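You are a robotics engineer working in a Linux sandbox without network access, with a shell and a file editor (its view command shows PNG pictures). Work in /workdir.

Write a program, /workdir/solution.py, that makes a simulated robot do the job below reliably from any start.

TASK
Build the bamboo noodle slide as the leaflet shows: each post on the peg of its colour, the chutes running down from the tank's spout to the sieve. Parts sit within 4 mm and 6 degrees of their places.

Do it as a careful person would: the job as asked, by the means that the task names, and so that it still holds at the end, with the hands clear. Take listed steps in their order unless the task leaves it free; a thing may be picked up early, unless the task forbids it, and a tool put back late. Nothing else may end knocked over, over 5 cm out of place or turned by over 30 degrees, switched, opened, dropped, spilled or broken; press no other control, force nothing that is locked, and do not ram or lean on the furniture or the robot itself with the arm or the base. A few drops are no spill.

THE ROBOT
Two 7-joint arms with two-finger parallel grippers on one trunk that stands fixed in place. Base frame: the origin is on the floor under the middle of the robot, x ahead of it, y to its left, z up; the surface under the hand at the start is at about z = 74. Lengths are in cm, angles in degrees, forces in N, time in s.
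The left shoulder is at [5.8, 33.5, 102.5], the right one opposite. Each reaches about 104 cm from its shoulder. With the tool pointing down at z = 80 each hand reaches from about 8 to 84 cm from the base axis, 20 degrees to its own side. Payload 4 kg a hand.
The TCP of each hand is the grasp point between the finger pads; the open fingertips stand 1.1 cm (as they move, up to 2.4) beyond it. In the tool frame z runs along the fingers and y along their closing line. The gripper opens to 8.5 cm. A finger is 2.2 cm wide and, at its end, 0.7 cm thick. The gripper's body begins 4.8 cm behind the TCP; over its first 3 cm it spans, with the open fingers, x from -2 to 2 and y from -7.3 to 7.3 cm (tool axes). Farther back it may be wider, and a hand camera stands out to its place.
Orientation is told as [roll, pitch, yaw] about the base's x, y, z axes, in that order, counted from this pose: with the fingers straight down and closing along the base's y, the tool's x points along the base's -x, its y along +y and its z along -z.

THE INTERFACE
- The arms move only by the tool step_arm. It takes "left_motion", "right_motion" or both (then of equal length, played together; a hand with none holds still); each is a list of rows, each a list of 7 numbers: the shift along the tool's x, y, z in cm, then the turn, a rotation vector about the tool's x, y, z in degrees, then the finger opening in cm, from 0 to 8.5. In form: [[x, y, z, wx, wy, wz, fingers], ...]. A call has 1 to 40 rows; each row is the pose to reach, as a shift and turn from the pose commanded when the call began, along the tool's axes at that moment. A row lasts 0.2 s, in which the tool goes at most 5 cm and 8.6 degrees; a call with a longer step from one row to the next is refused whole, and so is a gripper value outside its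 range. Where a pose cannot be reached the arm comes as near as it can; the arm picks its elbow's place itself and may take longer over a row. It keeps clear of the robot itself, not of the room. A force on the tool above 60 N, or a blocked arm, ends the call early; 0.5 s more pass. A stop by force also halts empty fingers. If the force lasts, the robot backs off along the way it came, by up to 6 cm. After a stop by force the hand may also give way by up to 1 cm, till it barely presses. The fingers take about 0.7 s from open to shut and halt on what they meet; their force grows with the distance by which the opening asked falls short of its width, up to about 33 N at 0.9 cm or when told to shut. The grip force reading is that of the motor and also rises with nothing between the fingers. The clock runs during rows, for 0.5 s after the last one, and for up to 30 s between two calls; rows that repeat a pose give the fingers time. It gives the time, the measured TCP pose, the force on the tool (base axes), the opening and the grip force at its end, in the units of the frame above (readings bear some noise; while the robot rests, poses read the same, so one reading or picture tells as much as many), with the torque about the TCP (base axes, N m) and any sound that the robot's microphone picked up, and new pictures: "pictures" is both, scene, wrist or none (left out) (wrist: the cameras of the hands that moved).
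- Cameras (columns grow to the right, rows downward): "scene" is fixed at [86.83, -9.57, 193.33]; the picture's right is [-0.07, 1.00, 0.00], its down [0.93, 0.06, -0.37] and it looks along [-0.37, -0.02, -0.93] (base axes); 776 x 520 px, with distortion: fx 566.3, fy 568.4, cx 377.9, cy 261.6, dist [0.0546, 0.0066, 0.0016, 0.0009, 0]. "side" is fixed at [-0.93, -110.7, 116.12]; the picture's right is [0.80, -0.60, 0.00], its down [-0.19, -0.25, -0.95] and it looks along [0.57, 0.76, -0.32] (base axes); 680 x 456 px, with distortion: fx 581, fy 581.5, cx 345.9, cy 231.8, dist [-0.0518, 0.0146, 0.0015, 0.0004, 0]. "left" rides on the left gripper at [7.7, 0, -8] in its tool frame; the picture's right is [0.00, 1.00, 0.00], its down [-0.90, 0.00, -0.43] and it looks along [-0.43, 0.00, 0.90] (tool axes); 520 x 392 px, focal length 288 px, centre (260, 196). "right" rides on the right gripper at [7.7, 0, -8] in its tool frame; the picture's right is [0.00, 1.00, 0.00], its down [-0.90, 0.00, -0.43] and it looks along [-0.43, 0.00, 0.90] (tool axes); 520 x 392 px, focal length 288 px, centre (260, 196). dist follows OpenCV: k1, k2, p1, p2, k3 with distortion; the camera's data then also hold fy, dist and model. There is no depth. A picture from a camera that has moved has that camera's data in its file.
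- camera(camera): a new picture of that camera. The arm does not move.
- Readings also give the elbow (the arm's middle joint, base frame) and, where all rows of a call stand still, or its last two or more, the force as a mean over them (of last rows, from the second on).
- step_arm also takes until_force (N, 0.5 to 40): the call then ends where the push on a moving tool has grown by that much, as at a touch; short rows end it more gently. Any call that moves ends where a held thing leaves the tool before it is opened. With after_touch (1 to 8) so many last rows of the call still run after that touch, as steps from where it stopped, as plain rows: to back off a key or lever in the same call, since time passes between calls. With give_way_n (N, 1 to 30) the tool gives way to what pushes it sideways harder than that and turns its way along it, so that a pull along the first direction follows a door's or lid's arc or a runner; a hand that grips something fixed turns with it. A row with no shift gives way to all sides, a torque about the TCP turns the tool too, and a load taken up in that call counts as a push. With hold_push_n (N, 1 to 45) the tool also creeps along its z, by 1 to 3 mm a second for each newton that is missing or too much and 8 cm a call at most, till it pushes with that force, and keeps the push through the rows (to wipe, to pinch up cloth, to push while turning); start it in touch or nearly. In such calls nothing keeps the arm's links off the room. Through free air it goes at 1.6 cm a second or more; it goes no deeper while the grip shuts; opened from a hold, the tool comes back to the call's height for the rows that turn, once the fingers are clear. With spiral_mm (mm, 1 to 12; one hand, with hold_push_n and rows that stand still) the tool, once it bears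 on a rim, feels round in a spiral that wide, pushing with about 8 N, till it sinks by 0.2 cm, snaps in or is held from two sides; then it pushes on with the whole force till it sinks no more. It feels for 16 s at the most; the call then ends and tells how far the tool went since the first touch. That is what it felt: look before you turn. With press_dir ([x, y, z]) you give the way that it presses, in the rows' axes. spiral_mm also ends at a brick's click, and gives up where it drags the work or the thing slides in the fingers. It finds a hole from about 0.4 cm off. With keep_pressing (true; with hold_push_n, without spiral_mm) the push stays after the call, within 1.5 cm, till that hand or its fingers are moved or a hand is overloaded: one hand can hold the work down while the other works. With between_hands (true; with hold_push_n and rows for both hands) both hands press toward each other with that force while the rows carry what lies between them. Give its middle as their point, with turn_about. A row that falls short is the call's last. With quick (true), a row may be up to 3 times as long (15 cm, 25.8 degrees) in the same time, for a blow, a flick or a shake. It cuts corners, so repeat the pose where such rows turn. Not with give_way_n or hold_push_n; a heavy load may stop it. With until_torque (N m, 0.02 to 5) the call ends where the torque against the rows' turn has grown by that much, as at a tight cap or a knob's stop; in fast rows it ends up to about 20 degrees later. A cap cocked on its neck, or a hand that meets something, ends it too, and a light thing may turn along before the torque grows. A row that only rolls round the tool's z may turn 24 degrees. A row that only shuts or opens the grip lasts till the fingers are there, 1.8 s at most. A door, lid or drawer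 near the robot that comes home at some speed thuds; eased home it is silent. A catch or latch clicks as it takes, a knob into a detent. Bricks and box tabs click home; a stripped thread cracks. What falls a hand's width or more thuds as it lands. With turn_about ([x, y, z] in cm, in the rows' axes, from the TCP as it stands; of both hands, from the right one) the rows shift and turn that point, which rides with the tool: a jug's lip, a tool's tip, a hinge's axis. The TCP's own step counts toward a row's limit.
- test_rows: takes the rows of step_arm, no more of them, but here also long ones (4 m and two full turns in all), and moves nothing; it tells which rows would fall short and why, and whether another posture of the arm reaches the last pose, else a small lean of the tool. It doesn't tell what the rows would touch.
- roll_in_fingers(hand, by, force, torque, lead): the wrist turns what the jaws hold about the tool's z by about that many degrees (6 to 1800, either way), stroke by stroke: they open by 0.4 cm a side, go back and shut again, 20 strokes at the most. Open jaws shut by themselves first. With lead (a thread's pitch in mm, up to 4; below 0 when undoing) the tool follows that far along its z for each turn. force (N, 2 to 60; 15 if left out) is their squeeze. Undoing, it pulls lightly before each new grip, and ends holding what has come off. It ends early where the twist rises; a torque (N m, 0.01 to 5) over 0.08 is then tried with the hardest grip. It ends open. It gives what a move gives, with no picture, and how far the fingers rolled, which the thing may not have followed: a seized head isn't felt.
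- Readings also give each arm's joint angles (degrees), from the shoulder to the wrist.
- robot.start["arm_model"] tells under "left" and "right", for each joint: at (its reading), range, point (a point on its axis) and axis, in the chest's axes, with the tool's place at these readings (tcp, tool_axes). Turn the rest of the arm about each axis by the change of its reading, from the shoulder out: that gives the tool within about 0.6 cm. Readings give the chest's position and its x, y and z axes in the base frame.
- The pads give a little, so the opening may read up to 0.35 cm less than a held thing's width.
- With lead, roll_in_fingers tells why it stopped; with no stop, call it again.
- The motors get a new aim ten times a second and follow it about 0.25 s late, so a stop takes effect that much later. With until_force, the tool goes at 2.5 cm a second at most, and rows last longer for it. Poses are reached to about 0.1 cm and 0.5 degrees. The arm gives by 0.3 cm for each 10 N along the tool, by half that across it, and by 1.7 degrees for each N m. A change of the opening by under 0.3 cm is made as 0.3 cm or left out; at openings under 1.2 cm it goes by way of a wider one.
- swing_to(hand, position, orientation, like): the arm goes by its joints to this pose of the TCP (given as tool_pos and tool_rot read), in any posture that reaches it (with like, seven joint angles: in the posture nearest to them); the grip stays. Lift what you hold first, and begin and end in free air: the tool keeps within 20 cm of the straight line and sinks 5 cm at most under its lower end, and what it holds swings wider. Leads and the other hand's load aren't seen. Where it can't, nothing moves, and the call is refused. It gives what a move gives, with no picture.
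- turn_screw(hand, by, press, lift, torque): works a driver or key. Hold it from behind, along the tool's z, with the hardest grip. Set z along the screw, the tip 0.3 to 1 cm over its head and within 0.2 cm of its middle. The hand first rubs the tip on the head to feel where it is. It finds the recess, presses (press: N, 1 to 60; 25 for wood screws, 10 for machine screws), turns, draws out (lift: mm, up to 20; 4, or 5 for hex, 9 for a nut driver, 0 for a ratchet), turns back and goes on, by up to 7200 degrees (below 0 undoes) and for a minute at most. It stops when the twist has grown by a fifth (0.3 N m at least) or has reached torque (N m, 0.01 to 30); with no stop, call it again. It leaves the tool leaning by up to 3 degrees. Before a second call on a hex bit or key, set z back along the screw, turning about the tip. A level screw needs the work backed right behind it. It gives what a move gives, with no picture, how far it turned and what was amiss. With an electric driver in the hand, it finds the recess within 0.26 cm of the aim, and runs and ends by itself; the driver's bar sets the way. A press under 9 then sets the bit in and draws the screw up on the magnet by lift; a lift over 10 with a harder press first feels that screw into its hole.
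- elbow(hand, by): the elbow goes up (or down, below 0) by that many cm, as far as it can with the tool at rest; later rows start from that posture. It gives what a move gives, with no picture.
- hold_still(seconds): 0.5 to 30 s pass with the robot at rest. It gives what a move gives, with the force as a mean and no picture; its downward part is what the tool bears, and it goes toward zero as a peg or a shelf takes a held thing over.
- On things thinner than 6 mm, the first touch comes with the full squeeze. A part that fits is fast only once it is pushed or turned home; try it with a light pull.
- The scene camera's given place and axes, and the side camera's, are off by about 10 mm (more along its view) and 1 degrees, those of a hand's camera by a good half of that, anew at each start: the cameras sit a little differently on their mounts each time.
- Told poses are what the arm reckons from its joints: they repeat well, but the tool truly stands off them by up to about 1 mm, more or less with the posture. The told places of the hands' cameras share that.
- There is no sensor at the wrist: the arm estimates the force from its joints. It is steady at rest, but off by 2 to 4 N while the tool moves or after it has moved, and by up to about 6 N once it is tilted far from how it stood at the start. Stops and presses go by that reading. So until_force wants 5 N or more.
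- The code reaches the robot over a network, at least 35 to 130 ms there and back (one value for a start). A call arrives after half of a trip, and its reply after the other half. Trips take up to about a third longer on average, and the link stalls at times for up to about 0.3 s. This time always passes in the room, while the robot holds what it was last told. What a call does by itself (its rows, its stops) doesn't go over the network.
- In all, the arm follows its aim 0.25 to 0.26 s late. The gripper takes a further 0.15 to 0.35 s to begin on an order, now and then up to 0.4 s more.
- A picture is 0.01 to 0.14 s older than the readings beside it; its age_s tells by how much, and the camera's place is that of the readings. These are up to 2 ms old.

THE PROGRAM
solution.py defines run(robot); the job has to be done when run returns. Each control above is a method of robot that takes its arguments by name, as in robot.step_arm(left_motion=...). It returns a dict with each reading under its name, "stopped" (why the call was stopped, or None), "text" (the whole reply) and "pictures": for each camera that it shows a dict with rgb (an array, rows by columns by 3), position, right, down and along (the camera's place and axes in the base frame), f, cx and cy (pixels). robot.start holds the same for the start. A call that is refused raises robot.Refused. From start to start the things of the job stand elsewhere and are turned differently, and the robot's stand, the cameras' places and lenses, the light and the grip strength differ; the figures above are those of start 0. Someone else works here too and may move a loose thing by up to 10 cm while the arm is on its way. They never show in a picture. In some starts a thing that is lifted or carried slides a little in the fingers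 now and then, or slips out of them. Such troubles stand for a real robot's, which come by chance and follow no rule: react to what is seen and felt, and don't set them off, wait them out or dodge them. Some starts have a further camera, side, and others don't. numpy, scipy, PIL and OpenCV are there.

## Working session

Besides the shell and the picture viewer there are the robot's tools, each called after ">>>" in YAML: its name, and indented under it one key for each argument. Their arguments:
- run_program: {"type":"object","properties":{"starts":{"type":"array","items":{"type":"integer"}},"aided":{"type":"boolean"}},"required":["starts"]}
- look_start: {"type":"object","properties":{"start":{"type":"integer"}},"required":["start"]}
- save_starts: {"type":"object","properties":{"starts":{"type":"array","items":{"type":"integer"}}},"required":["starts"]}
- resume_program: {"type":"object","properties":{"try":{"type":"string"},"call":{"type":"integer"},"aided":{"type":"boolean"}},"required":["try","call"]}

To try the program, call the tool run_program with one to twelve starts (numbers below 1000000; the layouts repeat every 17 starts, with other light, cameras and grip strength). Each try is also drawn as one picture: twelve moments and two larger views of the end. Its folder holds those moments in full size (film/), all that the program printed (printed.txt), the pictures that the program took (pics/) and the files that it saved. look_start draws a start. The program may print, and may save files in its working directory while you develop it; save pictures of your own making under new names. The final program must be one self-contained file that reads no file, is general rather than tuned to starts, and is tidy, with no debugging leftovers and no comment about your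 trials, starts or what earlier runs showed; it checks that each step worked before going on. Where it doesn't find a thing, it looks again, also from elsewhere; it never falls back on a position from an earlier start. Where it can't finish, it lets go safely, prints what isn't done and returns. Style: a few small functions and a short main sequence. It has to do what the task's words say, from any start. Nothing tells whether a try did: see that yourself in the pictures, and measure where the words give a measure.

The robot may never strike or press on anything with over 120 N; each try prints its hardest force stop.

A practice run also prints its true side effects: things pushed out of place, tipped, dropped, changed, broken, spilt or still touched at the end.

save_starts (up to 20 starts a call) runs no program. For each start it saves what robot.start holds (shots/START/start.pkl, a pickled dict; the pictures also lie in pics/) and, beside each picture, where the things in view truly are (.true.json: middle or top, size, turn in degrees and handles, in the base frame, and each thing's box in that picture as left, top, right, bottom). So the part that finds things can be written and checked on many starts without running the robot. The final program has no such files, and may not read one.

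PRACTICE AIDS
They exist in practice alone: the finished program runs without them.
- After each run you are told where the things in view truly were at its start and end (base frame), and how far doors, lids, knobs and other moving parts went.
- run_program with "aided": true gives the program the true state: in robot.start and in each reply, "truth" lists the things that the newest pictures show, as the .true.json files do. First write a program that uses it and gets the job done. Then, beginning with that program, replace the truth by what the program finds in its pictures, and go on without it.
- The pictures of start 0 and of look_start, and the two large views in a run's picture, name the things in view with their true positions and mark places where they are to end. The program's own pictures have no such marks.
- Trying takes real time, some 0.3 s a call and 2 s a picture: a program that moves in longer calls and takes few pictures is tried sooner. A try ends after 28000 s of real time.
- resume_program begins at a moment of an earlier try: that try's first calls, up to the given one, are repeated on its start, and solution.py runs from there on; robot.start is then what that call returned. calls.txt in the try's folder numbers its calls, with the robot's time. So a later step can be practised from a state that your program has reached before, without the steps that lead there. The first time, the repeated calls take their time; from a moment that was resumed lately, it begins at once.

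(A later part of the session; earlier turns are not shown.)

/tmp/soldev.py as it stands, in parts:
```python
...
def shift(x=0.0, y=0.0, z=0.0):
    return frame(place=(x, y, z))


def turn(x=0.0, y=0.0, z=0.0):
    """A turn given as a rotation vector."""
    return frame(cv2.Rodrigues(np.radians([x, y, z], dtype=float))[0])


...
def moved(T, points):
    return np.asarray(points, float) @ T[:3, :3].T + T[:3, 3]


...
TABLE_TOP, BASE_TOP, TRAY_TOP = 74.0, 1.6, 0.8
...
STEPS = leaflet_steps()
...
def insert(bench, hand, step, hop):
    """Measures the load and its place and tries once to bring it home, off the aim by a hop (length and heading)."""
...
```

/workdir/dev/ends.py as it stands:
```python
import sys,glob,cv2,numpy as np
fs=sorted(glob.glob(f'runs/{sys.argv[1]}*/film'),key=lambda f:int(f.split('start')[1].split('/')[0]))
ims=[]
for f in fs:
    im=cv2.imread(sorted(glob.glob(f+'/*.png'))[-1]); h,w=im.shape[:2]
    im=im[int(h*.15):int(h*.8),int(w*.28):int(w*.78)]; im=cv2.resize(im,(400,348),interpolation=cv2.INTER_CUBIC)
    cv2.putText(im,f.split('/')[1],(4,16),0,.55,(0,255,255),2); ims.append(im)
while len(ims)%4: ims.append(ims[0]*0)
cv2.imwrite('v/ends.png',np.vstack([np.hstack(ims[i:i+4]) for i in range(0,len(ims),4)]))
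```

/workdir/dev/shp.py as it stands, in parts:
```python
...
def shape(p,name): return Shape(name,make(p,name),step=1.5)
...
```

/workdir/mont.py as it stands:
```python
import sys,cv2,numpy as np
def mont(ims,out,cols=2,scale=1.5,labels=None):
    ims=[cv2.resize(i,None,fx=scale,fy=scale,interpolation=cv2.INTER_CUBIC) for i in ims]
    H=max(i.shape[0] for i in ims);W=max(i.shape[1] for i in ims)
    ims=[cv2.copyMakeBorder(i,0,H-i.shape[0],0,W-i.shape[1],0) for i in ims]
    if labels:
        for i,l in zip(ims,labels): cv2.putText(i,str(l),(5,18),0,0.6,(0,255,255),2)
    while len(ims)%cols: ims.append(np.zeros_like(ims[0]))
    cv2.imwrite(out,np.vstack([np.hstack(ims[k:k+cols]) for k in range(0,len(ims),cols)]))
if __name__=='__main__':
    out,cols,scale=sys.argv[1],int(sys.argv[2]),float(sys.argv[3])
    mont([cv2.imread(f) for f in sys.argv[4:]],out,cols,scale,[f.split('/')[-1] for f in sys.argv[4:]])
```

>>> run_program:
  starts: [145,151,152,153,154,155,156,157,158,159,160]

```text
start 145: the program ran to its end; ended at 713 s after 292 calls; force stops 0; side effects: none; picture: runs/063_start145/film.png
truly, at the start (base frame, cm): noodle slide base middle [47.0, -24.0, 75.7], turned -90.0 degrees; red-banded bamboo post middle [50.9, -2.4, 77.3], turned -90.0 degrees; red-banded bamboo post middle [56.0, 2.6, 77.3], turned -59.0 degrees; yellow-banded bamboo post middle [50.9, 3.8, 79.2], turned -90.0 degrees; yellow-banded bamboo post middle [63.5, -17.2, 78.4], turned 164.0 degrees; blue-banded bamboo post middle [50.9, 10.0, 81.1], turned -90.0 degrees; blue-banded bamboo post middle [57.7, 10.0, 81.1], turned -90.0 degrees; white-banded bamboo post middle [50.8, 16.2, 82.8], turned -90.0 degrees; white-banded bamboo post middle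 [57.6, 16.2, 82.8], turned -90.0 degrees; bamboo chute middle [46.0, -56.2, 77.2], turned 99.0 degrees; bamboo chute middle [52.7, -55.1, 77.2], turned 99.0 degrees; bamboo chute middle [59.4, -54.1, 77.2], turned -81.0 degrees; bamboo water tank middle [42.3, 13.9, 78.8], turned -90.0 degrees; cane spout middle [30.2, -17.7, 74.6], turned -125.0 degrees; tank lid middle [33.3, -2.0, 76.1], turned -38.0 degrees; striped dipping cup middle [43.5, -1.5, 77.1], turned -106.0 degrees
truly, at the end (base frame, cm): noodle slide base middle [47.0, -24.0, 75.7], turned -90.0 degrees; red-banded bamboo post middle [37.9, -33.1, 78.1], turned -30.0 degrees; red-banded bamboo post middle [37.9, -22.1, 78.1], turned -105.0 degrees; yellow-banded bamboo post middle [53.4, -34.5, 80.0], turned -90.0 degrees; yellow-banded bamboo post middle [42.4, -34.5, 80.0], turned 164.0 degrees; blue-banded bamboo post middle [55.2, -19.0, 81.9], turned -90.0 degrees; blue-banded bamboo post middle [55.2, -30.0, 81.9], turned 75.0 degrees; white-banded bamboo post middle [52.6, -11.8, 83.6], turned -90.0 degrees; white-banded bamboo post middle [57.8, -11.8, 83.6], turned -90.0 degrees; bamboo chute middle [37.9, -27.6, 82.0], turned 90.0 degrees; bamboo chute middle [55.2, -24.5, 89.6], turned -90.0 degrees; bamboo chute middle [47.9, -34.5, 85.8], turned 180.0 degrees; bamboo water tank middle [55.2, -12.6, 94.6], turned -90.0 degrees; cane spout middle [55.2, -17.3, 93.9], turned 91.0 degrees; tank lid middle [55.3, -11.8, 99.2], turned -38.0 degrees; striped dipping cup middle [47.6, -20.3, 77.9], turned -106.0 degrees
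The slide is built.

start 151: the program ran to its end; ended at 759 s after 333 calls; force stops 0; side effects: none; picture: runs/063_start151/film.png
truly, at the start (base frame, cm): noodle slide base middle [52.4, -29.0, 75.7], turned -91.0 degrees; red-banded bamboo post middle [56.0, -7.0, 77.3], turned -90.0 degrees; red-banded bamboo post middle [65.9, 19.2, 76.5], turned -83.0 degrees; yellow-banded bamboo post middle [56.0, -0.8, 79.2], turned -90.0 degrees; yellow-banded bamboo post middle [39.2, 12.9, 79.2], turned -33.0 degrees; blue-banded bamboo post middle [56.0, 5.4, 81.1], turned -90.0 degrees; blue-banded bamboo post middle [62.8, 5.4, 81.1], turned -90.0 degrees; white-banded bamboo post middle [56.0, 11.6, 82.8], turned -90.0 degrees; white-banded bamboo post middle [62.8, 11.6, 82.8], turned -90.0 degrees; bamboo chute middle [49.6, -59.6, 77.2], turned 90.0 degrees; bamboo chute middle [40.6, -79.1, 76.4], turned -170.0 degrees; bamboo chute middle [62.0, -54.7, 77.2], turned 137.0 degrees; bamboo water tank middle [47.4, 9.3, 78.8], turned -90.0 degrees; cane spout middle [69.7, 10.4, 74.6], turned -68.0 degrees; tank lid middle [51.5, 20.2, 75.3], turned -111.0 degrees; striped dipping cup middle [48.0, -6.8, 77.1], turned -141.0 degrees
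truly, at the end (base frame, cm): noodle slide base middle [52.4, -29.0, 75.7], turned -91.0 degrees; red-banded bamboo post middle [43.2, -38.0, 78.1], turned -91.0 degrees; red-banded bamboo post middle [43.3, -27.0, 78.1], turned -129.0 degrees; yellow-banded bamboo post middle [58.7, -39.5, 80.0], turned -91.0 degrees; yellow-banded bamboo post middle [47.7, -39.4, 80.0], turned -34.0 degrees; blue-banded bamboo post middle [60.6, -24.0, 81.9], turned -106.0 degrees; blue-banded bamboo post middle [60.6, -35.1, 81.9], turned 90.0 degrees; white-banded bamboo post middle [63.3, -16.9, 83.6], turned -104.0 degrees; white-banded bamboo post middle [58.1, -16.8, 83.6], turned -91.0 degrees; bamboo chute middle [60.6, -29.5, 89.6], turned -90.0 degrees; bamboo chute middle [43.2, -32.5, 82.0], turned 89.0 degrees; bamboo chute middle [53.2, -39.5, 85.8], turned 180.0 degrees; bamboo water tank middle [60.8, -17.7, 94.6], turned -90.0 degrees; cane spout middle [60.7, -22.7, 93.8], turned -91.0 degrees; tank lid middle [60.8, -17.0, 99.2], turned -111.0 degrees; striped dipping cup middle [53.1, -25.2, 77.9], turned -144.0 degrees
Trying again: the chute did not lift.
Trying again: the spout does not sit in its place.
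The slide is built.

start 152: the program ran to its end; ended at 678 s after 301 calls; force stops 0; side effects: none; picture: runs/063_start152/film.png
truly, at the start (base frame, cm): noodle slide base middle [47.7, -25.0, 75.7], turned -89.0 degrees; red-banded bamboo post middle [51.0, -2.0, 77.3], turned -90.0 degrees; red-banded bamboo post middle [73.9, 9.4, 76.5], turned 60.0 degrees; yellow-banded bamboo post middle [51.0, 4.2, 79.2], turned -90.0 degrees; yellow-banded bamboo post middle [58.1, 6.0, 79.2], turned 22.0 degrees; blue-banded bamboo post middle [51.0, 10.4, 81.1], turned -90.0 degrees; blue-banded bamboo post middle [57.8, 10.4, 81.1], turned -90.0 degrees; white-banded bamboo post middle [51.0, 16.6, 82.8], turned -90.0 degrees; white-banded bamboo post middle [57.8, 16.6, 82.8], turned -90.0 degrees; bamboo chute middle [47.1, -55.4, 77.2], turned 94.0 degrees; bamboo chute middle [54.2, -60.7, 77.2], turned -89.0 degrees; bamboo chute middle [60.7, -54.5, 77.2], turned -86.0 degrees; bamboo water tank middle [31.7, 23.3, 78.4], turned 10.0 degrees; cane spout middle [33.6, 10.1, 75.4], turned -178.0 degrees; tank lid middle [44.7, 27.9, 75.3], turned 166.0 degrees; striped dipping cup middle [43.2, 6.7, 77.1], turned -90.0 degrees
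truly, at the end (base frame, cm): noodle slide base middle [47.7, -25.0, 75.7], turned -89.0 degrees; red-banded bamboo post middle [38.6, -23.2, 78.1], turned -89.0 degrees; red-banded bamboo post middle [38.8, -34.2, 78.1], turned 16.0 degrees; yellow-banded bamboo post middle [54.3, -35.4, 80.0], turned -89.0 degrees; yellow-banded bamboo post middle [43.3, -35.5, 80.0], turned 38.0 degrees; blue-banded bamboo post middle [55.9, -19.9, 81.9], turned -90.0 degrees; blue-banded bamboo post middle [56.0, -30.9, 81.9], turned 76.0 degrees; white-banded bamboo post middle [53.2, -12.7, 83.6], turned -105.0 degrees; white-banded bamboo post middle [58.3, -12.7, 83.6], turned -90.0 degrees; bamboo chute middle [38.7, -28.8, 82.0], turned 91.0 degrees; bamboo chute middle [48.8, -35.5, 85.8], turned -179.0 degrees; bamboo chute middle [56.0, -25.4, 89.6], turned -89.0 degrees; bamboo water tank middle [55.7, -13.5, 94.6], turned -90.0 degrees; cane spout middle [55.8, -18.2, 93.9], turned 91.0 degrees; tank lid middle [55.8, -12.6, 99.2], turned 167.0 degrees; striped dipping cup middle [47.4, -29.0, 77.9], turned -43.0 degrees
Trying again: things have moved.
The slide is built.

start 153: the program ran to its end; ended at 719 s after 295 calls; force stops 0; side effects: none; picture: runs/063_start153/film.png
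truly, at the start (base frame, cm): noodle slide base middle [48.6, -19.3, 75.7], turned -91.0 degrees; red-banded bamboo post middle [51.0, 3.0, 77.3], turned -90.0 degrees; red-banded bamboo post middle [37.2, 14.3, 77.3], turned -138.0 degrees; yellow-banded bamboo post middle [51.0, 9.2, 79.2], turned -90.0 degrees; yellow-banded bamboo post middle [61.6, 36.2, 78.4], turned -4.0 degrees; blue-banded bamboo post middle [51.0, 15.4, 81.1], turned -90.0 degrees; blue-banded bamboo post middle [57.8, 15.4, 81.1], turned -90.0 degrees; white-banded bamboo post middle [51.0, 21.6, 82.8], turned -90.0 degrees; white-banded bamboo post middle [57.8, 21.6, 82.8], turned -90.0 degrees; bamboo chute middle [44.6, -49.6, 77.2], turned 90.0 degrees; bamboo chute middle [51.4, -49.6, 77.2], turned 90.0 degrees; bamboo chute middle [73.7, -59.7, 76.4], turned -121.0 degrees; bamboo water tank middle [35.6, 24.9, 78.5], turned -142.0 degrees; cane spout middle [54.3, 5.4, 75.4], turned -91.0 degrees; tank lid middle [49.2, 30.4, 75.3], turned -135.0 degrees; striped dipping cup middle [43.2, 11.7, 77.1], turned -90.0 degrees
truly, at the end (base frame, cm): noodle slide base middle [48.6, -19.3, 75.7], turned -91.0 degrees; red-banded bamboo post middle [39.5, -17.3, 78.1], turned -46.0 degrees; red-banded bamboo post middle [39.3, -28.2, 78.1], turned 104.0 degrees; yellow-banded bamboo post middle [54.8, -29.9, 80.0], turned -91.0 degrees; yellow-banded bamboo post middle [43.8, -29.7, 80.0], turned -79.0 degrees; blue-banded bamboo post middle [56.9, -14.5, 81.9], turned -91.0 degrees; blue-banded bamboo post middle [56.6, -25.5, 81.9], turned 134.0 degrees; white-banded bamboo post middle [54.4, -7.3, 83.6], turned -91.0 degrees; white-banded bamboo post middle [59.6, -7.4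, 83.6], turned -60.0 degrees; bamboo chute middle [39.4, -22.8, 82.0], turned 89.0 degrees; bamboo chute middle [49.3, -29.8, 85.8], turned 179.0 degrees; bamboo chute middle [56.8, -20.0, 89.6], turned -91.0 degrees; bamboo water tank middle [57.0, -8.1, 94.6], turned -91.0 degrees; cane spout middle [56.9, -12.9, 93.9], turned 89.0 degrees; tank lid middle [57.0, -7.4, 99.2], turned 135.0 degrees; striped dipping cup middle [49.2, -15.5, 77.9], turned -94.0 degrees
Trying again: things have moved.
The slide is built.

start 154: the program ran to its end; ended at 777 s after 341 calls; force stops 0; side effects: none; picture: runs/063_start154/film.png
truly, at the start (base frame, cm): noodle slide base middle [50.6, -24.8, 75.7], turned -89.0 degrees; red-banded bamboo post middle [51.0, -2.0, 77.3], turned -90.0 degrees; red-banded bamboo post middle [55.5, -4.5, 77.3], turned 112.0 degrees; yellow-banded bamboo post middle [51.0, 4.2, 79.2], turned -90.0 degrees; yellow-banded bamboo post middle [28.3, 11.4, 78.4], turned 20.0 degrees; blue-banded bamboo post middle [51.0, 10.4, 81.1], turned -90.0 degrees; blue-banded bamboo post middle [57.8, 10.4, 81.1], turned -90.0 degrees; white-banded bamboo post middle [51.0, 16.6, 82.8], turned -90.0 degrees; white-banded bamboo post middle [57.8, 16.6, 82.8], turned -90.0 degrees; bamboo chute middle [47.2, -54.1, 77.2], turned 90.0 degrees; bamboo chute middle [54.0, -54.1, 77.2], turned 90.0 degrees; bamboo chute middle [60.8, -54.1, 77.2], turned -90.0 degrees; bamboo water tank middle [60.2, 26.8, 78.0], turned 53.0 degrees; cane spout middle [26.7, 16.7, 74.6], turned 113.0 degrees; tank lid middle [35.2, 6.7, 76.1], turned -90.0 degrees; striped dipping cup middle [45.5, 9.0, 77.1], turned -179.0 degrees
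truly, at the end (base frame, cm): noodle slide base middle [50.6, -24.8, 75.7], turned -89.0 degrees; red-banded bamboo post middle [41.5, -23.0, 78.1], turned -89.0 degrees; red-banded bamboo post middle [41.7, -34.0, 78.1], turned 98.0 degrees; yellow-banded bamboo post middle [46.2, -35.3, 80.0], turned -134.0 degrees; yellow-banded bamboo post middle [57.1, -35.2, 80.0], turned 19.0 degrees; blue-banded bamboo post middle [58.8, -19.7, 81.9], turned -105.0 degrees; blue-banded bamboo post middle [58.9, -30.7, 81.9], turned 138.0 degrees; white-banded bamboo post middle [56.0, -12.5, 83.6], turned -66.0 degrees; white-banded bamboo post middle [61.3, -12.4, 83.6], turned -90.0 degrees; bamboo chute middle [41.6, -28.5, 82.0], turned 91.0 degrees; bamboo chute middle [58.8, -25.1, 89.6], turned -89.0 degrees; bamboo chute middle [51.6, -35.2, 85.8], turned -179.0 degrees; bamboo water tank middle [58.7, -13.3, 94.6], turned -89.0 degrees; cane spout middle [58.8, -18.0, 93.9], turned 92.0 degrees; tank lid middle [58.7, -12.5, 99.2], turned -89.0 degrees; striped dipping cup middle [50.4, -28.8, 77.9], turned 137.0 degrees
Trying again: the right hand was stopped on its way.
The slide is built.

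start 155: the program ran to its end; ended at 765 s after 318 calls; force stops 0; side effects: none; picture: runs/063_start155/film.png
truly, at the start (base frame, cm): noodle slide base middle [41.9, -8.5, 75.7], turned -90.0 degrees; red-banded bamboo post middle [46.0, 13.0, 77.3], turned -90.0 degrees; red-banded bamboo post middle [65.2, 33.0, 76.5], turned 56.0 degrees; yellow-banded bamboo post middle [46.0, 19.2, 79.2], turned -90.0 degrees; yellow-banded bamboo post middle [23.9, 23.3, 78.4], turned 105.0 degrees; blue-banded bamboo post middle [46.0, 25.4, 81.1], turned -90.0 degrees; blue-banded bamboo post middle [52.8, 25.4, 81.1], turned -90.0 degrees; white-banded bamboo post middle [46.0, 31.6, 82.8], turned -90.0 degrees; white-banded bamboo post middle [52.8, 31.6, 82.8], turned -90.0 degrees; bamboo chute middle [42.3, -40.5, 77.2], turned 83.0 degrees; bamboo chute middle [49.0, -41.3, 77.2], turned 83.0 degrees; bamboo chute middle [63.1, -46.5, 75.7], turned 72.0 degrees; bamboo water tank middle [44.1, 40.6, 78.0], turned -121.0 degrees; cane spout middle [50.1, 12.3, 75.4], turned 107.0 degrees; tank lid middle [32.0, 41.9, 75.3], turned -159.0 degrees; striped dipping cup middle [38.8, 19.4, 77.1], turned 11.0 degrees
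truly, at the end (base frame, cm): noodle slide base middle [41.9, -8.5, 75.7], turned -90.0 degrees; red-banded bamboo post middle [32.7, -6.6, 78.1], turned -105.0 degrees; red-banded bamboo post middle [32.8, -17.6, 78.1], turned 57.0 degrees; yellow-banded bamboo post middle [48.3, -19.0, 80.0], turned -90.0 degrees; yellow-banded bamboo post middle [37.3, -19.0, 80.0], turned 104.0 degrees; blue-banded bamboo post middle [50.1, -14.5, 81.9], turned 105.0 degrees; blue-banded bamboo post middle [50.1, -3.5, 81.9], turned -90.0 degrees; white-banded bamboo post middle [47.4, 3.7, 83.6], turned -89.0 degrees; white-banded bamboo post middle [52.6, 3.7, 83.6], turned -90.0 degrees; bamboo chute middle [42.8, -19.0, 85.8], turned -180.0 degrees; bamboo chute middle [32.8, -12.1, 82.0], turned 91.0 degrees; bamboo chute middle [50.1, -9.0, 89.6], turned -90.0 degrees; bamboo water tank middle [50.0, 2.9, 94.6], turned -90.0 degrees; cane spout middle [50.0, -1.9, 93.9], turned -90.0 degrees; tank lid middle [50.1, 3.7, 99.2], turned -113.0 degrees; striped dipping cup middle [42.5, -4.6, 77.9], turned 11.0 degrees
The slide is built.

start 156: the program ran to its end; ended at 966 s after 399 calls; force stops 0; side effects: none; picture: runs/063_start156/film.png
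truly, at the start (base frame, cm): noodle slide base middle [49.2, -23.6, 75.7], turned -90.0 degrees; red-banded bamboo post middle [51.0, -2.0, 77.3], turned -90.0 degrees; red-banded bamboo post middle [33.5, 0.4, 77.3], turned -140.0 degrees; yellow-banded bamboo post middle [51.0, 4.2, 79.2], turned -90.0 degrees; yellow-banded bamboo post middle [63.7, 23.0, 78.4], turned -44.0 degrees; blue-banded bamboo post middle [51.0, 10.4, 81.1], turned -90.0 degrees; blue-banded bamboo post middle [57.8, 10.4, 81.1], turned -90.0 degrees; white-banded bamboo post middle [51.0, 16.6, 82.8], turned -90.0 degrees; white-banded bamboo post middle [57.8, 16.6, 82.8], turned -90.0 degrees; bamboo chute middle [45.9, -54.2, 77.2], turned 89.0 degrees; bamboo chute middle [52.7, -54.3, 77.2], turned 89.0 degrees; bamboo chute middle [59.5, -54.4, 77.2], turned -91.0 degrees; bamboo water tank middle [40.5, 29.1, 78.0], turned 58.0 degrees; cane spout middle [44.2, 14.5, 75.4], turned 33.0 degrees; tank lid middle [35.2, 6.7, 76.1], turned -90.0 degrees; striped dipping cup middle [43.2, 6.7, 77.1], turned -90.0 degrees
truly, at the end (base frame, cm): noodle slide base middle [49.2, -23.6, 75.7], turned -90.0 degrees; red-banded bamboo post middle [40.1, -21.6, 78.1], turned -89.0 degrees; red-banded bamboo post middle [40.0, -32.7, 78.1], turned -51.0 degrees; yellow-banded bamboo post middle [55.6, -34.0, 80.0], turned -90.0 degrees; yellow-banded bamboo post middle [44.6, -34.1, 80.0], turned -29.0 degrees; blue-banded bamboo post middle [57.4, -18.6, 81.9], turned -90.0 degrees; blue-banded bamboo post middle [57.4, -29.6, 81.9], turned 75.0 degrees; white-banded bamboo post middle [60.0, -11.4, 83.6], turned -100.0 degrees; white-banded bamboo post middle [54.8, -11.4, 83.6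], turned 135.0 degrees; bamboo chute middle [40.0, -27.2, 82.0], turned 90.0 degrees; bamboo chute middle [57.4, -24.1, 89.6], turned -90.0 degrees; bamboo chute middle [50.0, -34.1, 85.8], turned 180.0 degrees; bamboo water tank middle [57.4, -12.2, 94.6], turned -91.0 degrees; cane spout middle [57.3, -17.0, 93.9], turned -90.0 degrees; tank lid middle [57.4, -11.5, 99.2], turned -90.0 degrees; striped dipping cup middle [49.9, -19.8, 77.9], turned -136.0 degrees
Trying again: the tub does not sit in its place.
Trying again: the cup did not lift.
Trying again: the right hand was stopped on its way.
Trying again: the white post did not lift.
Trying again: the right hand was stopped on its way.
The slide is built.

start 157: the program ran to its end; ended at 762 s after 322 calls; force stops 0; side effects: none; picture: runs/063_start157/film.png
truly, at the start (base frame, cm): noodle slide base middle [43.6, -9.3, 75.7], turned -87.0 degrees; red-banded bamboo post middle [47.6, 11.9, 77.3], turned 151.0 degrees; red-banded bamboo post middle [35.3, 33.6, 77.3], turned 88.0 degrees; yellow-banded bamboo post middle [51.0, 19.2, 79.2], turned -90.0 degrees; yellow-banded bamboo post middle [32.6, 14.9, 79.2], turned -164.0 degrees; blue-banded bamboo post middle [51.0, 25.4, 81.1], turned -90.0 degrees; blue-banded bamboo post middle [57.8, 25.4, 81.1], turned -90.0 degrees; white-banded bamboo post middle [51.0, 31.6, 82.8], turned -90.0 degrees; white-banded bamboo post middle [57.8, 31.6, 82.8], turned -90.0 degrees; bamboo chute middle [47.3, -41.1, 77.2], turned 87.0 degrees; bamboo chute middle [54.1, -41.4, 77.2], turned 87.0 degrees; bamboo chute middle [60.9, -41.7, 77.2], turned -93.0 degrees; bamboo water tank middle [45.2, 39.7, 78.0], turned 5.0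 degrees; cane spout middle [64.1, 34.0, 74.6], turned 153.0 degrees; tank lid middle [29.0, 29.1, 75.7], turned 1.0 degrees; striped dipping cup middle [43.2, 21.7, 77.1], turned -90.0 degrees
truly, at the end (base frame, cm): noodle slide base middle [43.6, -9.3, 75.7], turned -87.0 degrees; red-banded bamboo post middle [35.0, -18.8, 78.1], turned 141.0 degrees; red-banded bamboo post middle [34.5, -7.8, 78.1], turned 106.0 degrees; yellow-banded bamboo post middle [39.5, -19.9, 80.0], turned -132.0 degrees; yellow-banded bamboo post middle [50.5, -19.4, 80.0], turned -162.0 degrees; blue-banded bamboo post middle [52.2, -14.9, 81.9], turned 138.0 degrees; blue-banded bamboo post middle [51.6, -3.9, 81.9], turned -87.0 degrees; white-banded bamboo post middle [48.7, 3.2, 83.6], turned -87.0 degrees; white-banded bamboo post middle [53.9, 3.4, 83.6], turned -82.0 degrees; bamboo chute middle [34.8, -13.3, 82.0], turned 93.0 degrees; bamboo chute middle [51.9, -9.3, 89.6], turned -87.0 degrees; bamboo chute middle [45.1, -19.7, 85.8], turned -177.0 degrees; bamboo water tank middle [51.3, 2.5, 94.6], turned -88.0 degrees; cane spout middle [51.4, -2.4, 93.9], turned 91.0 degrees; tank lid middle [51.3, 3.2, 99.2], turned -72.0 degrees; striped dipping cup middle [44.1, -5.5, 77.9], turned -132.0 degrees
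Trying again: the tub does not sit in its place.
Trying again: the left hand was stopped on its way.
Trying again: things have moved.
The slide is built.

start 158: the program ran to its end; ended at 791 s after 325 calls; force stops 0; side effects: none; picture: runs/063_start158/film.png
truly, at the start (base frame, cm): noodle slide base middle [49.2, -23.3, 75.7], turned -90.0 degrees; red-banded bamboo post middle [45.5, -2.3, 77.3], turned 47.0 degrees; red-banded bamboo post middle [56.7, 1.4, 77.3], turned 12.0 degrees; yellow-banded bamboo post middle [44.5, 12.4, 79.2], turned 74.0 degrees; yellow-banded bamboo post middle [62.5, 28.0, 78.4], turned -22.0 degrees; blue-banded bamboo post middle [51.0, 10.4, 81.1], turned -90.0 degrees; blue-banded bamboo post middle [57.8, 10.4, 81.1], turned -90.0 degrees; white-banded bamboo post middle [51.0, 16.6, 82.8], turned -90.0 degrees; white-banded bamboo post middle [57.8, 16.6, 82.8], turned -90.0 degrees; bamboo chute middle [45.0, -55.8, 77.2], turned 91.0 degrees; bamboo chute middle [51.8, -55.8, 77.2], turned 91.0 degrees; bamboo chute middle [59.7, -54.1, 77.2], turned 92.0 degrees; bamboo water tank middle [44.2, 25.3, 78.0], turned -25.0 degrees; cane spout middle [54.5, 17.7, 75.4], turned -91.0 degrees; tank lid middle [30.4, 1.7, 76.0], turned 107.0 degrees; striped dipping cup middle [43.2, 6.7, 77.1], turned -90.0 degrees
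truly, at the end (base frame, cm): noodle slide base middle [49.2, -23.3, 75.7], turned -90.0 degrees; red-banded bamboo post middle [40.0, -32.3, 78.1], turned -29.0 degrees; red-banded bamboo post middle [40.1, -21.3, 78.1], turned 13.0 degrees; yellow-banded bamboo post middle [55.5, -33.8, 80.0], turned 74.0 degrees; yellow-banded bamboo post middle [44.6, -33.8, 80.0], turned -22.0 degrees; blue-banded bamboo post middle [57.4, -18.3, 81.9], turned -90.0 degrees; blue-banded bamboo post middle [57.4, -29.3, 81.9], turned 71.0 degrees; white-banded bamboo post middle [54.9, -11.1, 83.6], turned -105.0 degrees; white-banded bamboo post middle [60.1, -11.1, 83.6], turned -90.0 degrees; bamboo chute middle [57.4, -23.8, 89.6], turned -90.0 degrees; bamboo chute middle [50.0, -33.7, 85.8], turned -180.0 degrees; bamboo chute middle [40.1, -26.8, 82.0], turned 90.0 degrees; bamboo water tank middle [57.5, -11.9, 94.6], turned -90.0 degrees; cane spout middle [57.4, -16.7, 93.9], turned 90.0 degrees; tank lid middle [57.4, -11.2, 99.2], turned 18.0 degrees; striped dipping cup middle [48.7, -27.2, 77.9], turned -90.0 degrees
Trying again: the right hand was stopped on its way.
Trying again: the right hand was stopped on its way.
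The slide is built.

start 159: the program ran to its end; ended at 795 s after 320 calls; force stops 0; side effects: none; picture: runs/063_start159/film.png
truly, at the start (base frame, cm): noodle slide base middle [46.6, -23.3, 75.7], turned -90.0 degrees; red-banded bamboo post middle [47.5, -2.7, 77.3], turned 106.0 degrees; red-banded bamboo post middle [33.0, 22.4, 75.2], turned -3.0 degrees; yellow-banded bamboo post middle [51.0, 4.2, 79.2], turned -90.0 degrees; yellow-banded bamboo post middle [74.9, 17.2, 78.4], turned -128.0 degrees; blue-banded bamboo post middle [51.0, 10.4, 81.1], turned -90.0 degrees; blue-banded bamboo post middle [57.8, 10.4, 81.1], turned -90.0 degrees; white-banded bamboo post middle [51.0, 16.6, 82.8], turned -90.0 degrees; white-banded bamboo post middle [57.8, 16.6, 82.8], turned -90.0 degrees; bamboo chute middle [46.9, -55.1, 77.2], turned 92.0 degrees; bamboo chute middle [53.7, -54.8, 77.2], turned 92.0 degrees; bamboo chute middle [60.5, -54.6, 77.2], turned -88.0 degrees; bamboo water tank middle [39.5, 21.9, 78.5], turned -4.0 degrees; cane spout middle [63.5, 23.6, 74.6], turned 13.0 degrees; tank lid middle [55.0, 25.6, 75.3], turned 148.0 degrees; striped dipping cup middle [40.7, 2.6, 77.1], turned 171.0 degrees
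truly, at the end (base frame, cm): noodle slide base middle [46.6, -23.3, 75.7], turned -90.0 degrees; red-banded bamboo post middle [37.5, -32.4, 78.1], turned 61.0 degrees; red-banded bamboo post middle [37.5, -21.4, 78.1], turned 150.0 degrees; yellow-banded bamboo post middle [53.0, -33.9, 80.0], turned -91.0 degrees; yellow-banded bamboo post middle [42.0, -33.8, 80.0], turned 171.0 degrees; blue-banded bamboo post middle [54.8, -18.3, 81.9], turned -90.0 degrees; blue-banded bamboo post middle [54.8, -29.3, 81.9], turned 75.0 degrees; white-banded bamboo post middle [52.2, -11.2, 83.6], turned -90.0 degrees; white-banded bamboo post middle [57.4, -11.2, 83.6], turned -90.0 degrees; bamboo chute middle [37.5, -26.9, 82.0], turned 90.0 degrees; bamboo chute middle [47.5, -33.9, 85.8], turned 180.0 degrees; bamboo chute middle [54.8, -23.9, 89.6], turned -90.0 degrees; bamboo water tank middle [54.9, -12.0, 94.6], turned -90.0 degrees; cane spout middle [54.9, -16.7, 93.9], turned -88.0 degrees; tank lid middle [54.8, -11.2, 99.2], turned 149.0 degrees; striped dipping cup middle [47.2, -19.6, 77.9], turned 170.0 degrees
Trying again: things have moved.
Trying again: things have moved.
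The slide is built.

start 160: the program ran to its end; ended at 697 s after 293 calls; force stops 0; side effects: none; picture: runs/063_start160/film.png
truly, at the start (base frame, cm): noodle slide base middle [43.0, -8.8, 75.7], turned -92.0 degrees; red-banded bamboo post middle [46.0, 13.0, 77.3], turned -90.0 degrees; red-banded bamboo post middle [35.5, 39.2, 76.5], turned -126.0 degrees; yellow-banded bamboo post middle [46.0, 19.2, 79.2], turned -90.0 degrees; yellow-banded bamboo post middle [61.1, 32.3, 78.4], turned 105.0 degrees; blue-banded bamboo post middle [46.0, 25.4, 81.1], turned -90.0 degrees; blue-banded bamboo post middle [52.8, 25.4, 81.1], turned -90.0 degrees; white-banded bamboo post middle [46.0, 31.6, 82.8], turned -90.0 degrees; white-banded bamboo post middle [52.8, 31.6, 82.8], turned -90.0 degrees; bamboo chute middle [41.0, -40.9, 77.2], turned 90.0 degrees; bamboo chute middle [47.8, -40.9, 77.2], turned 90.0 degrees; bamboo chute middle [54.6, -40.9, 77.2], turned -90.0 degrees; bamboo water tank middle [44.1, 40.7, 78.0], turned 2.0 degrees; cane spout middle [37.1, 31.5, 75.4], turned 150.0 degrees; tank lid middle [30.2, 21.7, 76.1], turned -90.0 degrees; striped dipping cup middle [38.2, 21.7, 77.1], turned -90.0 degrees
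truly, at the end (base frame, cm): noodle slide base middle [43.0, -8.8, 75.7], turned -92.0 degrees; red-banded bamboo post middle [34.0, -6.7, 78.1], turned -91.0 degrees; red-banded bamboo post middle [33.7, -17.7, 78.1], turned -142.0 degrees; yellow-banded bamboo post middle [49.1, -19.5, 80.0], turned -91.0 degrees; yellow-banded bamboo post middle [38.2, -19.2, 80.0], turned 104.0 degrees; blue-banded bamboo post middle [51.4, -4.1, 81.9], turned -91.0 degrees; blue-banded bamboo post middle [51.1, -15.1, 81.9], turned 134.0 degrees; white-banded bamboo post middle [48.9, 3.2, 83.6], turned -91.0 degrees; white-banded bamboo post middle [54.2, 3.1, 83.6], turned -91.0 degrees; bamboo chute middle [51.2, -9.5, 89.6], turned -91.0 degrees; bamboo chute middle [43.7, -19.4, 85.8], turned 179.0 degrees; bamboo chute middle [33.9, -12.2, 82.0], turned 89.0 degrees; bamboo water tank middle [51.5, 2.4, 94.6], turned -92.0 degrees; cane spout middle [51.4, -2.4, 93.9], turned 89.0 degrees; tank lid middle [51.6, 3.1, 99.2], turned -91.0 degrees; striped dipping cup middle [43.7, -4.9, 77.9], turned -91.0 degrees
The slide is built.
```

```bash
cd /workdir; cmp solution.py /tmp/final_e.py && echo same; python dev/ends.py 063; cat > dev/t78.py <<'E'
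import sys; sys.path.insert(0,'/tmp')
from soldev import *
# true end values as printed: red,red,yellow,yellow,blue,blue,white,white,3 chutes,tank,spout,lid,cup
D={145:[(47.0,-24.0,-90),(37.9,-33.1,78.1),(37.9,-22.1,78.1),(53.4,-34.5,80),(42.4,-34.5,80),(55.2,-19,81.9),(55.2,-30,81.9),(52.6,-11.8,83.6),(57.8,-11.8,83.6),(37.9,-27.6,82),(55.2,-24.5,89.6),(47.9,-34.5,85.8),(55.2,-12.6,94.6),(55.2,-17.3,93.9),(55.3,-11.8,99.2),(47.6,-20.3,77.9)],
151:[(52.4,-29,-91),(43.2,-38,78.1),(43.3,-27,78.1),(58.7,-39.5,80),(47.7,-39.4,80),(60.6,-24,81.9),(60.6,-35.1,81.9),(63.3,-16.9,83.6),(58.1,-16.8,83.6),(60.6,-29.5,89.6),(43.2,-32.5,82),(53.2,-39.5,85.8),(60.8,-17.7,94.6),(60.7,-22.7,93.8),(60.8,-17,99.2),(53.1,-25.2,77.9)],
152:[(47.7,-25,-89),(38.6,-23.2,78.1),(38.8,-34.2,78.1),(54.3,-35.4,80),(43.3,-35.5,80),(55.9,-19.9,81.9),(56,-30.9,81.9),(53.2,-12.7,83.6),(58.3,-12.7,83.6),(38.7,-28.8,82),(48.8,-35.5,85.8),(56,-25.4,89.6),(55.7,-13.5,94.6),(55.8,-18.2,93.9),(55.8,-12.6,99.2),(47.4,-29,77.9)],
153:[(48.6,-19.3,-91),(39.5,-17.3,78.1),(39.3,-28.2,78.1),(54.8,-29.9,80),(43.8,-29.7,80),(56.9,-14.5,81.9),(56.6,-25.5,81.9),(54.4,-7.3,83.6),(59.6,-7.4,83.6),(39.4,-22.8,82),(49.3,-29.8,85.8),(56.8,-20,89.6),(57,-8.1,94.6),(56.9,-12.9,93.9),(57,-7.4,99.2),(49.2,-15.5,77.9)],
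154:[(50.6,-24.8,-89),(41.5,-23,78.1),(41.7,-34,78.1),(46.2,-35.3,80),(57.1,-35.2,80),(58.8,-19.7,81.9),(58.9,-30.7,81.9),(56,-12.5,83.6),(61.3,-12.4,83.6),(41.6,-28.5,82),(58.8,-25.1,89.6),(51.6,-35.2,85.8),(58.7,-13.3,94.6),(58.8,-18,93.9),(58.7,-12.5,99.2),(50.4,-28.8,77.9)],
155:[(41.9,-8.5,-90),(32.7,-6.6,78.1),(32.8,-17.6,78.1),(48.3,-19,80),(37.3,-19,80),(50.1,-14.5,81.9),(50.1,-3.5,81.9),(47.4,3.7,83.6),(52.6,3.7,83.6),(42.8,-19,85.8),(32.8,-12.1,82),(50.1,-9,89.6),(50,2.9,94.6),(50,-1.9,93.9),(50.1,3.7,99.2),(42.5,-4.6,77.9)],
156:[(49.2,-23.6,-90),(40.1,-21.6,78.1),(40,-32.7,78.1),(55.6,-34,80),(44.6,-34.1,80),(57.4,-18.6,81.9),(57.4,-29.6,81.9),(60,-11.4,83.6),(54.8,-11.4,83.6),(40,-27.2,82),(57.4,-24.1,89.6),(50,-34.1,85.8),(57.4,-12.2,94.6),(57.3,-17,93.9),(57.4,-11.5,99.2),(49.9,-19.8,77.9)],
157:[(43.6,-9.3,-87),(35,-18.8,78.1),(34.5,-7.8,78.1),(39.5,-19.9,80),(50.5,-19.4,80),(52.2,-14.9,81.9),(51.6,-3.9,81.9),(48.7,3.2,83.6),(53.9,3.4,83.6),(34.8,-13.3,82),(51.9,-9.3,89.6),(45.1,-19.7,85.8),(51.3,2.5,94.6),(51.4,-2.4,93.9),(51.3,3.2,99.2),(44.1,-5.5,77.9)],
158:[(49.2,-23.3,-90),(40,-32.3,78.1),(40.1,-21.3,78.1),(55.5,-33.8,80),(44.6,-33.8,80),(57.4,-18.3,81.9),(57.4,-29.3,81.9),(54.9,-11.1,83.6),(60.1,-11.1,83.6),(57.4,-23.8,89.6),(50,-33.7,85.8),(40.1,-26.8,82),(57.5,-11.9,94.6),(57.4,-16.7,93.9),(57.4,-11.2,99.2),(48.7,-27.2,77.9)],
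159:[(46.6,-23.3,-90),(37.5,-32.4,78.1),(37.5,-21.4,78.1),(53,-33.9,80),(42,-33.8,80),(54.8,-18.3,81.9),(54.8,-29.3,81.9),(52.2,-11.2,83.6),(57.4,-11.2,83.6),(37.5,-26.9,82),(47.5,-33.9,85.8),(54.8,-23.9,89.6),(54.9,-12,94.6),(54.9,-16.7,93.9),(54.8,-11.2,99.2),(47.2,-19.6,77.9)],
160:[(43,-8.8,-92),(34,-6.7,78.1),(33.7,-17.7,78.1),(49.1,-19.5,80),(38.2,-19.2,80),(51.4,-4.1,81.9),(51.1,-15.1,81.9),(48.9,3.2,83.6),(54.2,3.1,83.6),(51.2,-9.5,89.6),(43.7,-19.4,85.8),(33.9,-12.2,82),(51.5,2.4,94.6),(51.4,-2.4,93.9),(51.6,3.1,99.2),(43.7,-4.9,77.9)]}
for k,v in D.items():
    P=np.array(v[1:],float); best=None
    for dy in np.arange(-.5,.51,.1):
        B=shift(v[0][0],v[0][1],TABLE_TOP)@turn(z=v[0][2]+dy)
        N=np.array([moved(B@s.T,s.shape.centre) for s in STEPS]); d=norm(P[:,None]-N[None],axis=2); e=d.min(1)
        if best is None or e[:8].sum()<best[0]: best=(e[:8].sum(),e,d.argmin(1))
    _,e,i=best; print(k,'distinct',len(set(i)),'worst',STEPS[i[e.argmax()]].shape.name,round(e.max(),2))
E
python dev/t78.py; for s in 151 154 156 157 158; do cp runs/063_start$s/film.png /tmp/f$s.png; done; python - <<'E'
import cv2,numpy as np
ims=[cv2.imread(f'/tmp/f{s}.png')[:600] for s in (151,154,156,158)]
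cv2.imwrite('v/a.png',cv2.resize(np.vstack([np.hstack(ims[:2]),np.hstack(ims[2:])]),None,fx=0.75,fy=0.75,interpolation=cv2.INTER_AREA))
E
```

```text
same
145 distinct 15 worst spout 0.14
151 distinct 15 worst spout 0.34
152 distinct 15 worst spout 0.15
153 distinct 15 worst lid 0.2
154 distinct 15 worst spout 0.14
155 distinct 15 worst spout 0.19
156 distinct 15 worst spout 0.19
157 distinct 15 worst spout 0.2
158 distinct 15 worst lid 0.16
159 distinct 15 worst lid 0.16
160 distinct 15 worst chute 0.14
```

View /workdir/v/ends.png

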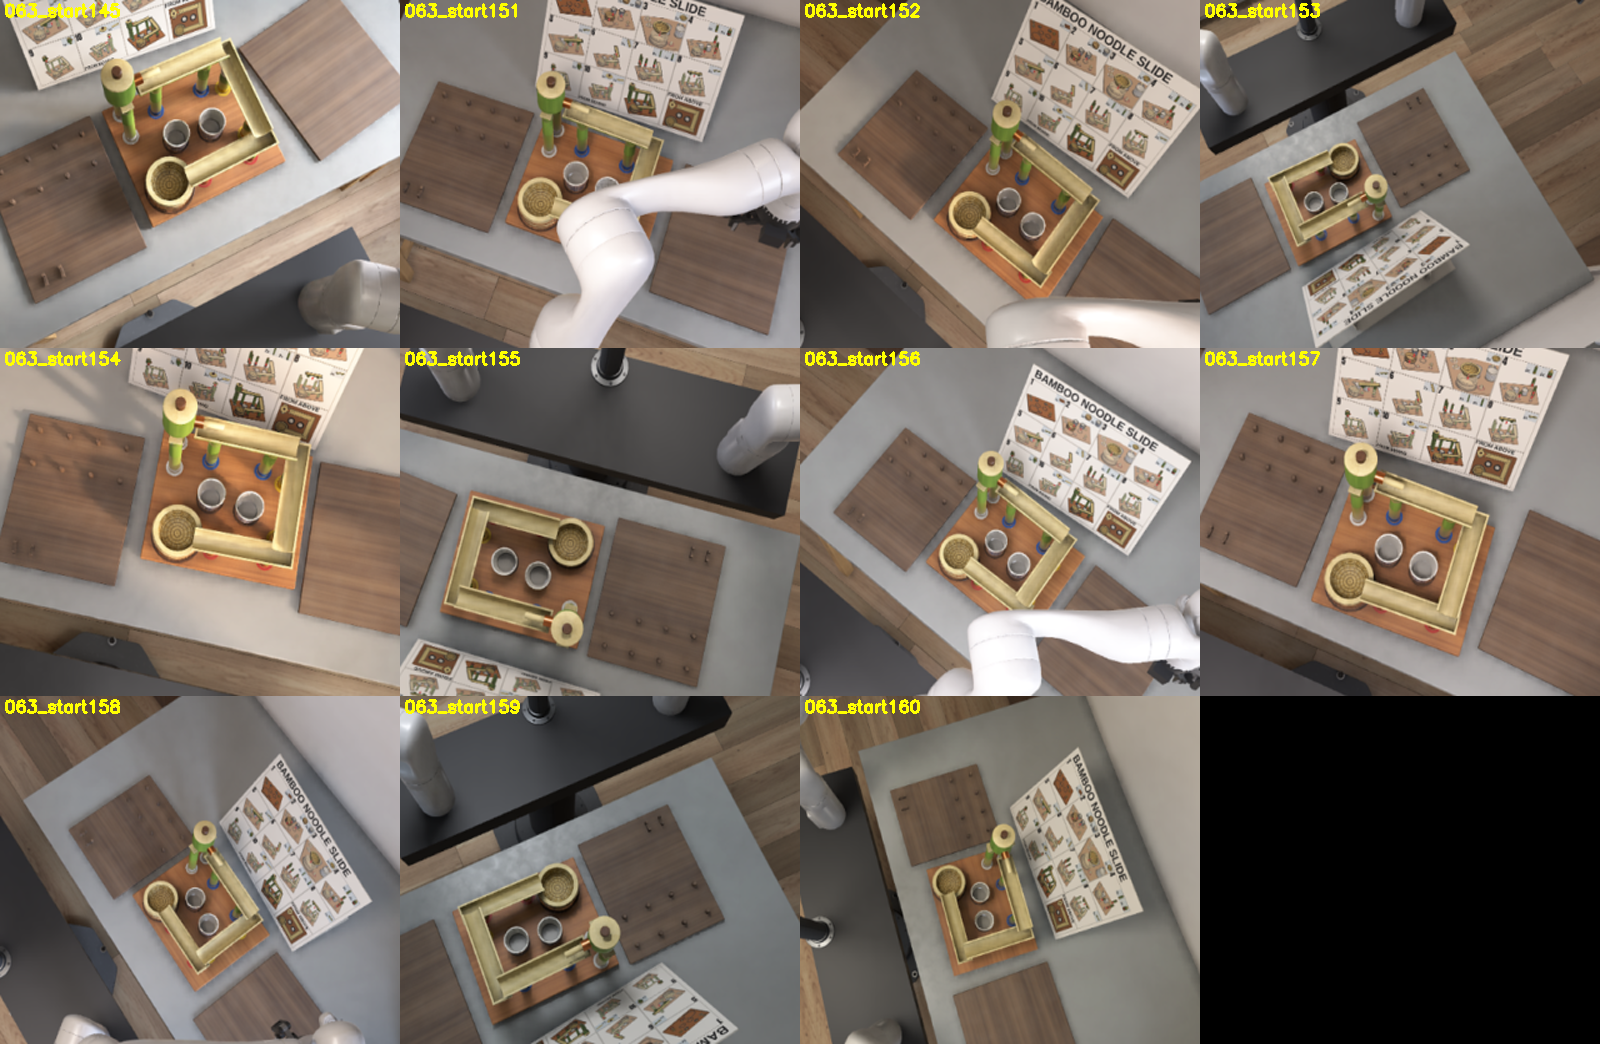

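```bash
cd /workdir; for s in 156 158; do python mont.py v/m$s.png 12 0.31 $(ls runs/063_start$s/pics/*_{right,left}.png | sort | sed -n '20,127p'); done
```

```text
(no output)
```

View /workdir/v/m156.png

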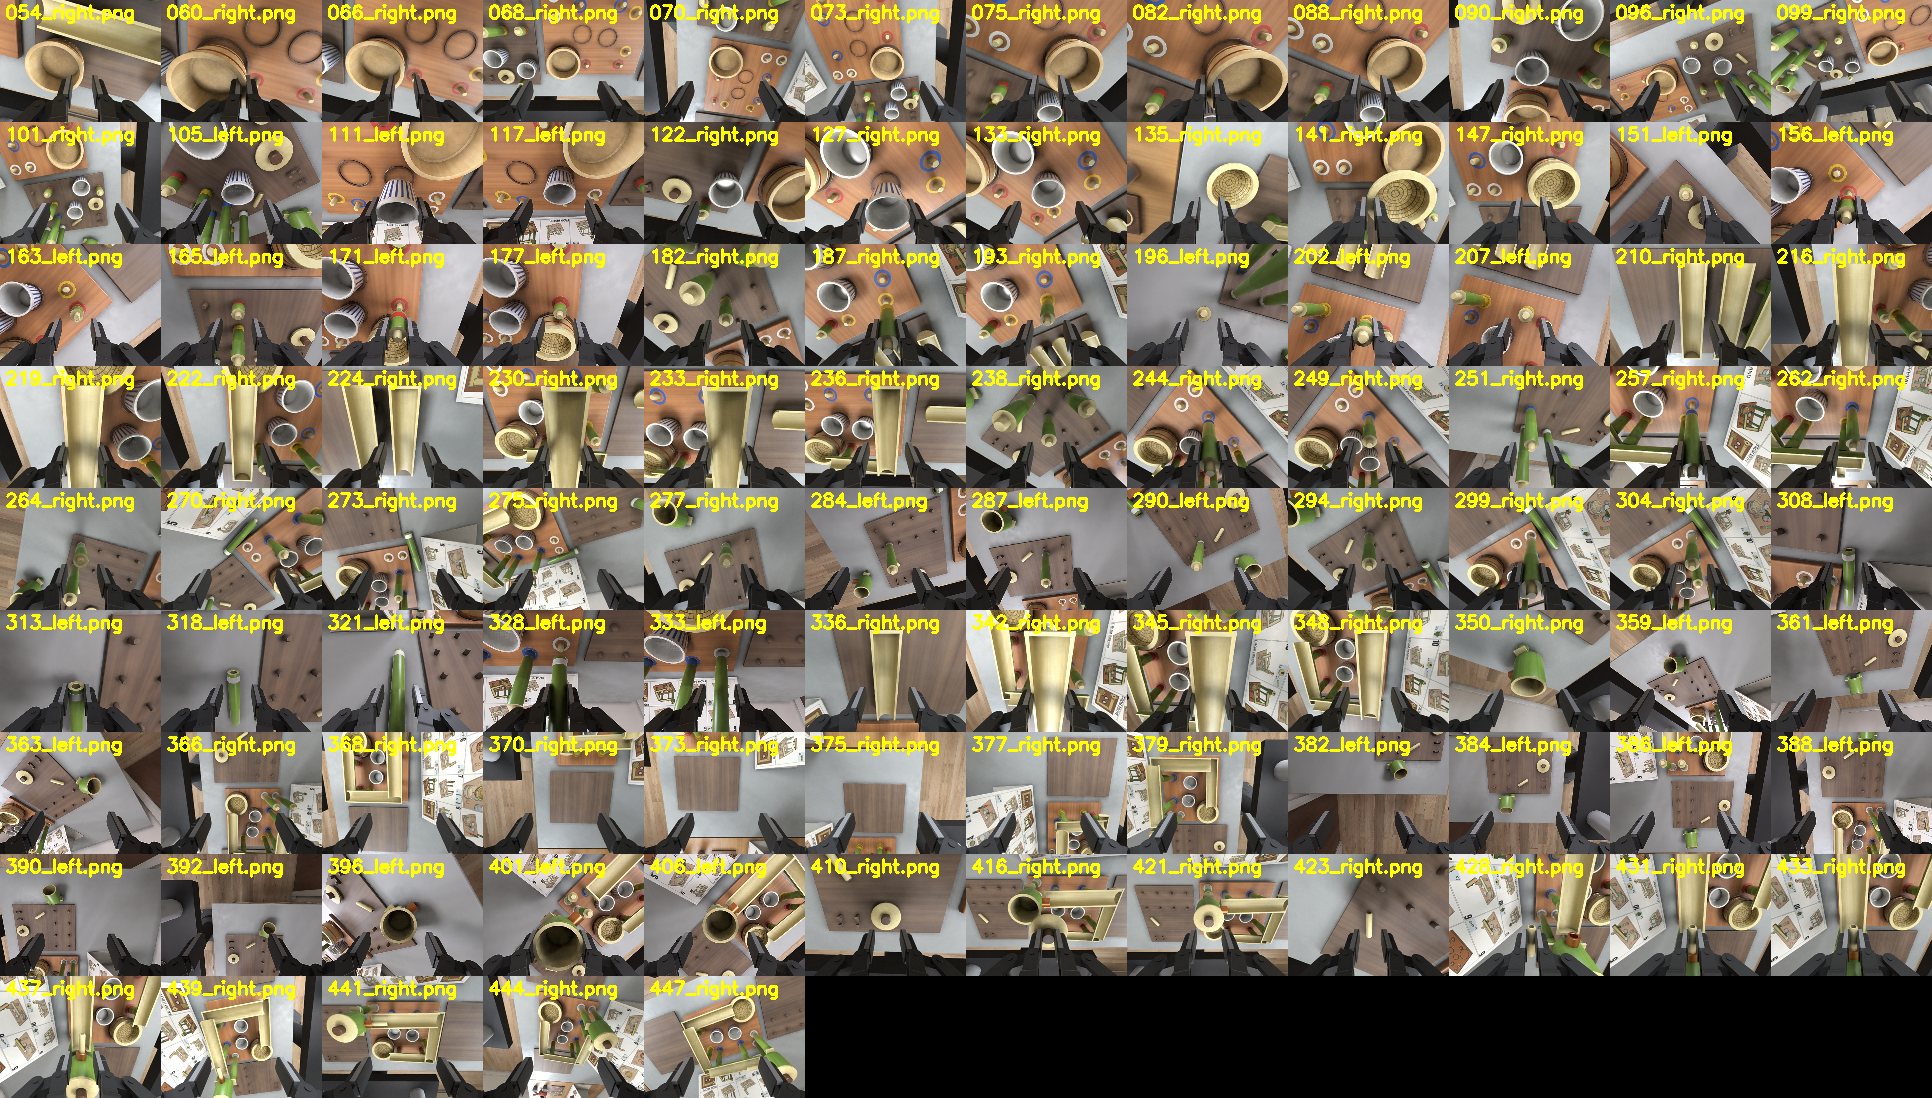

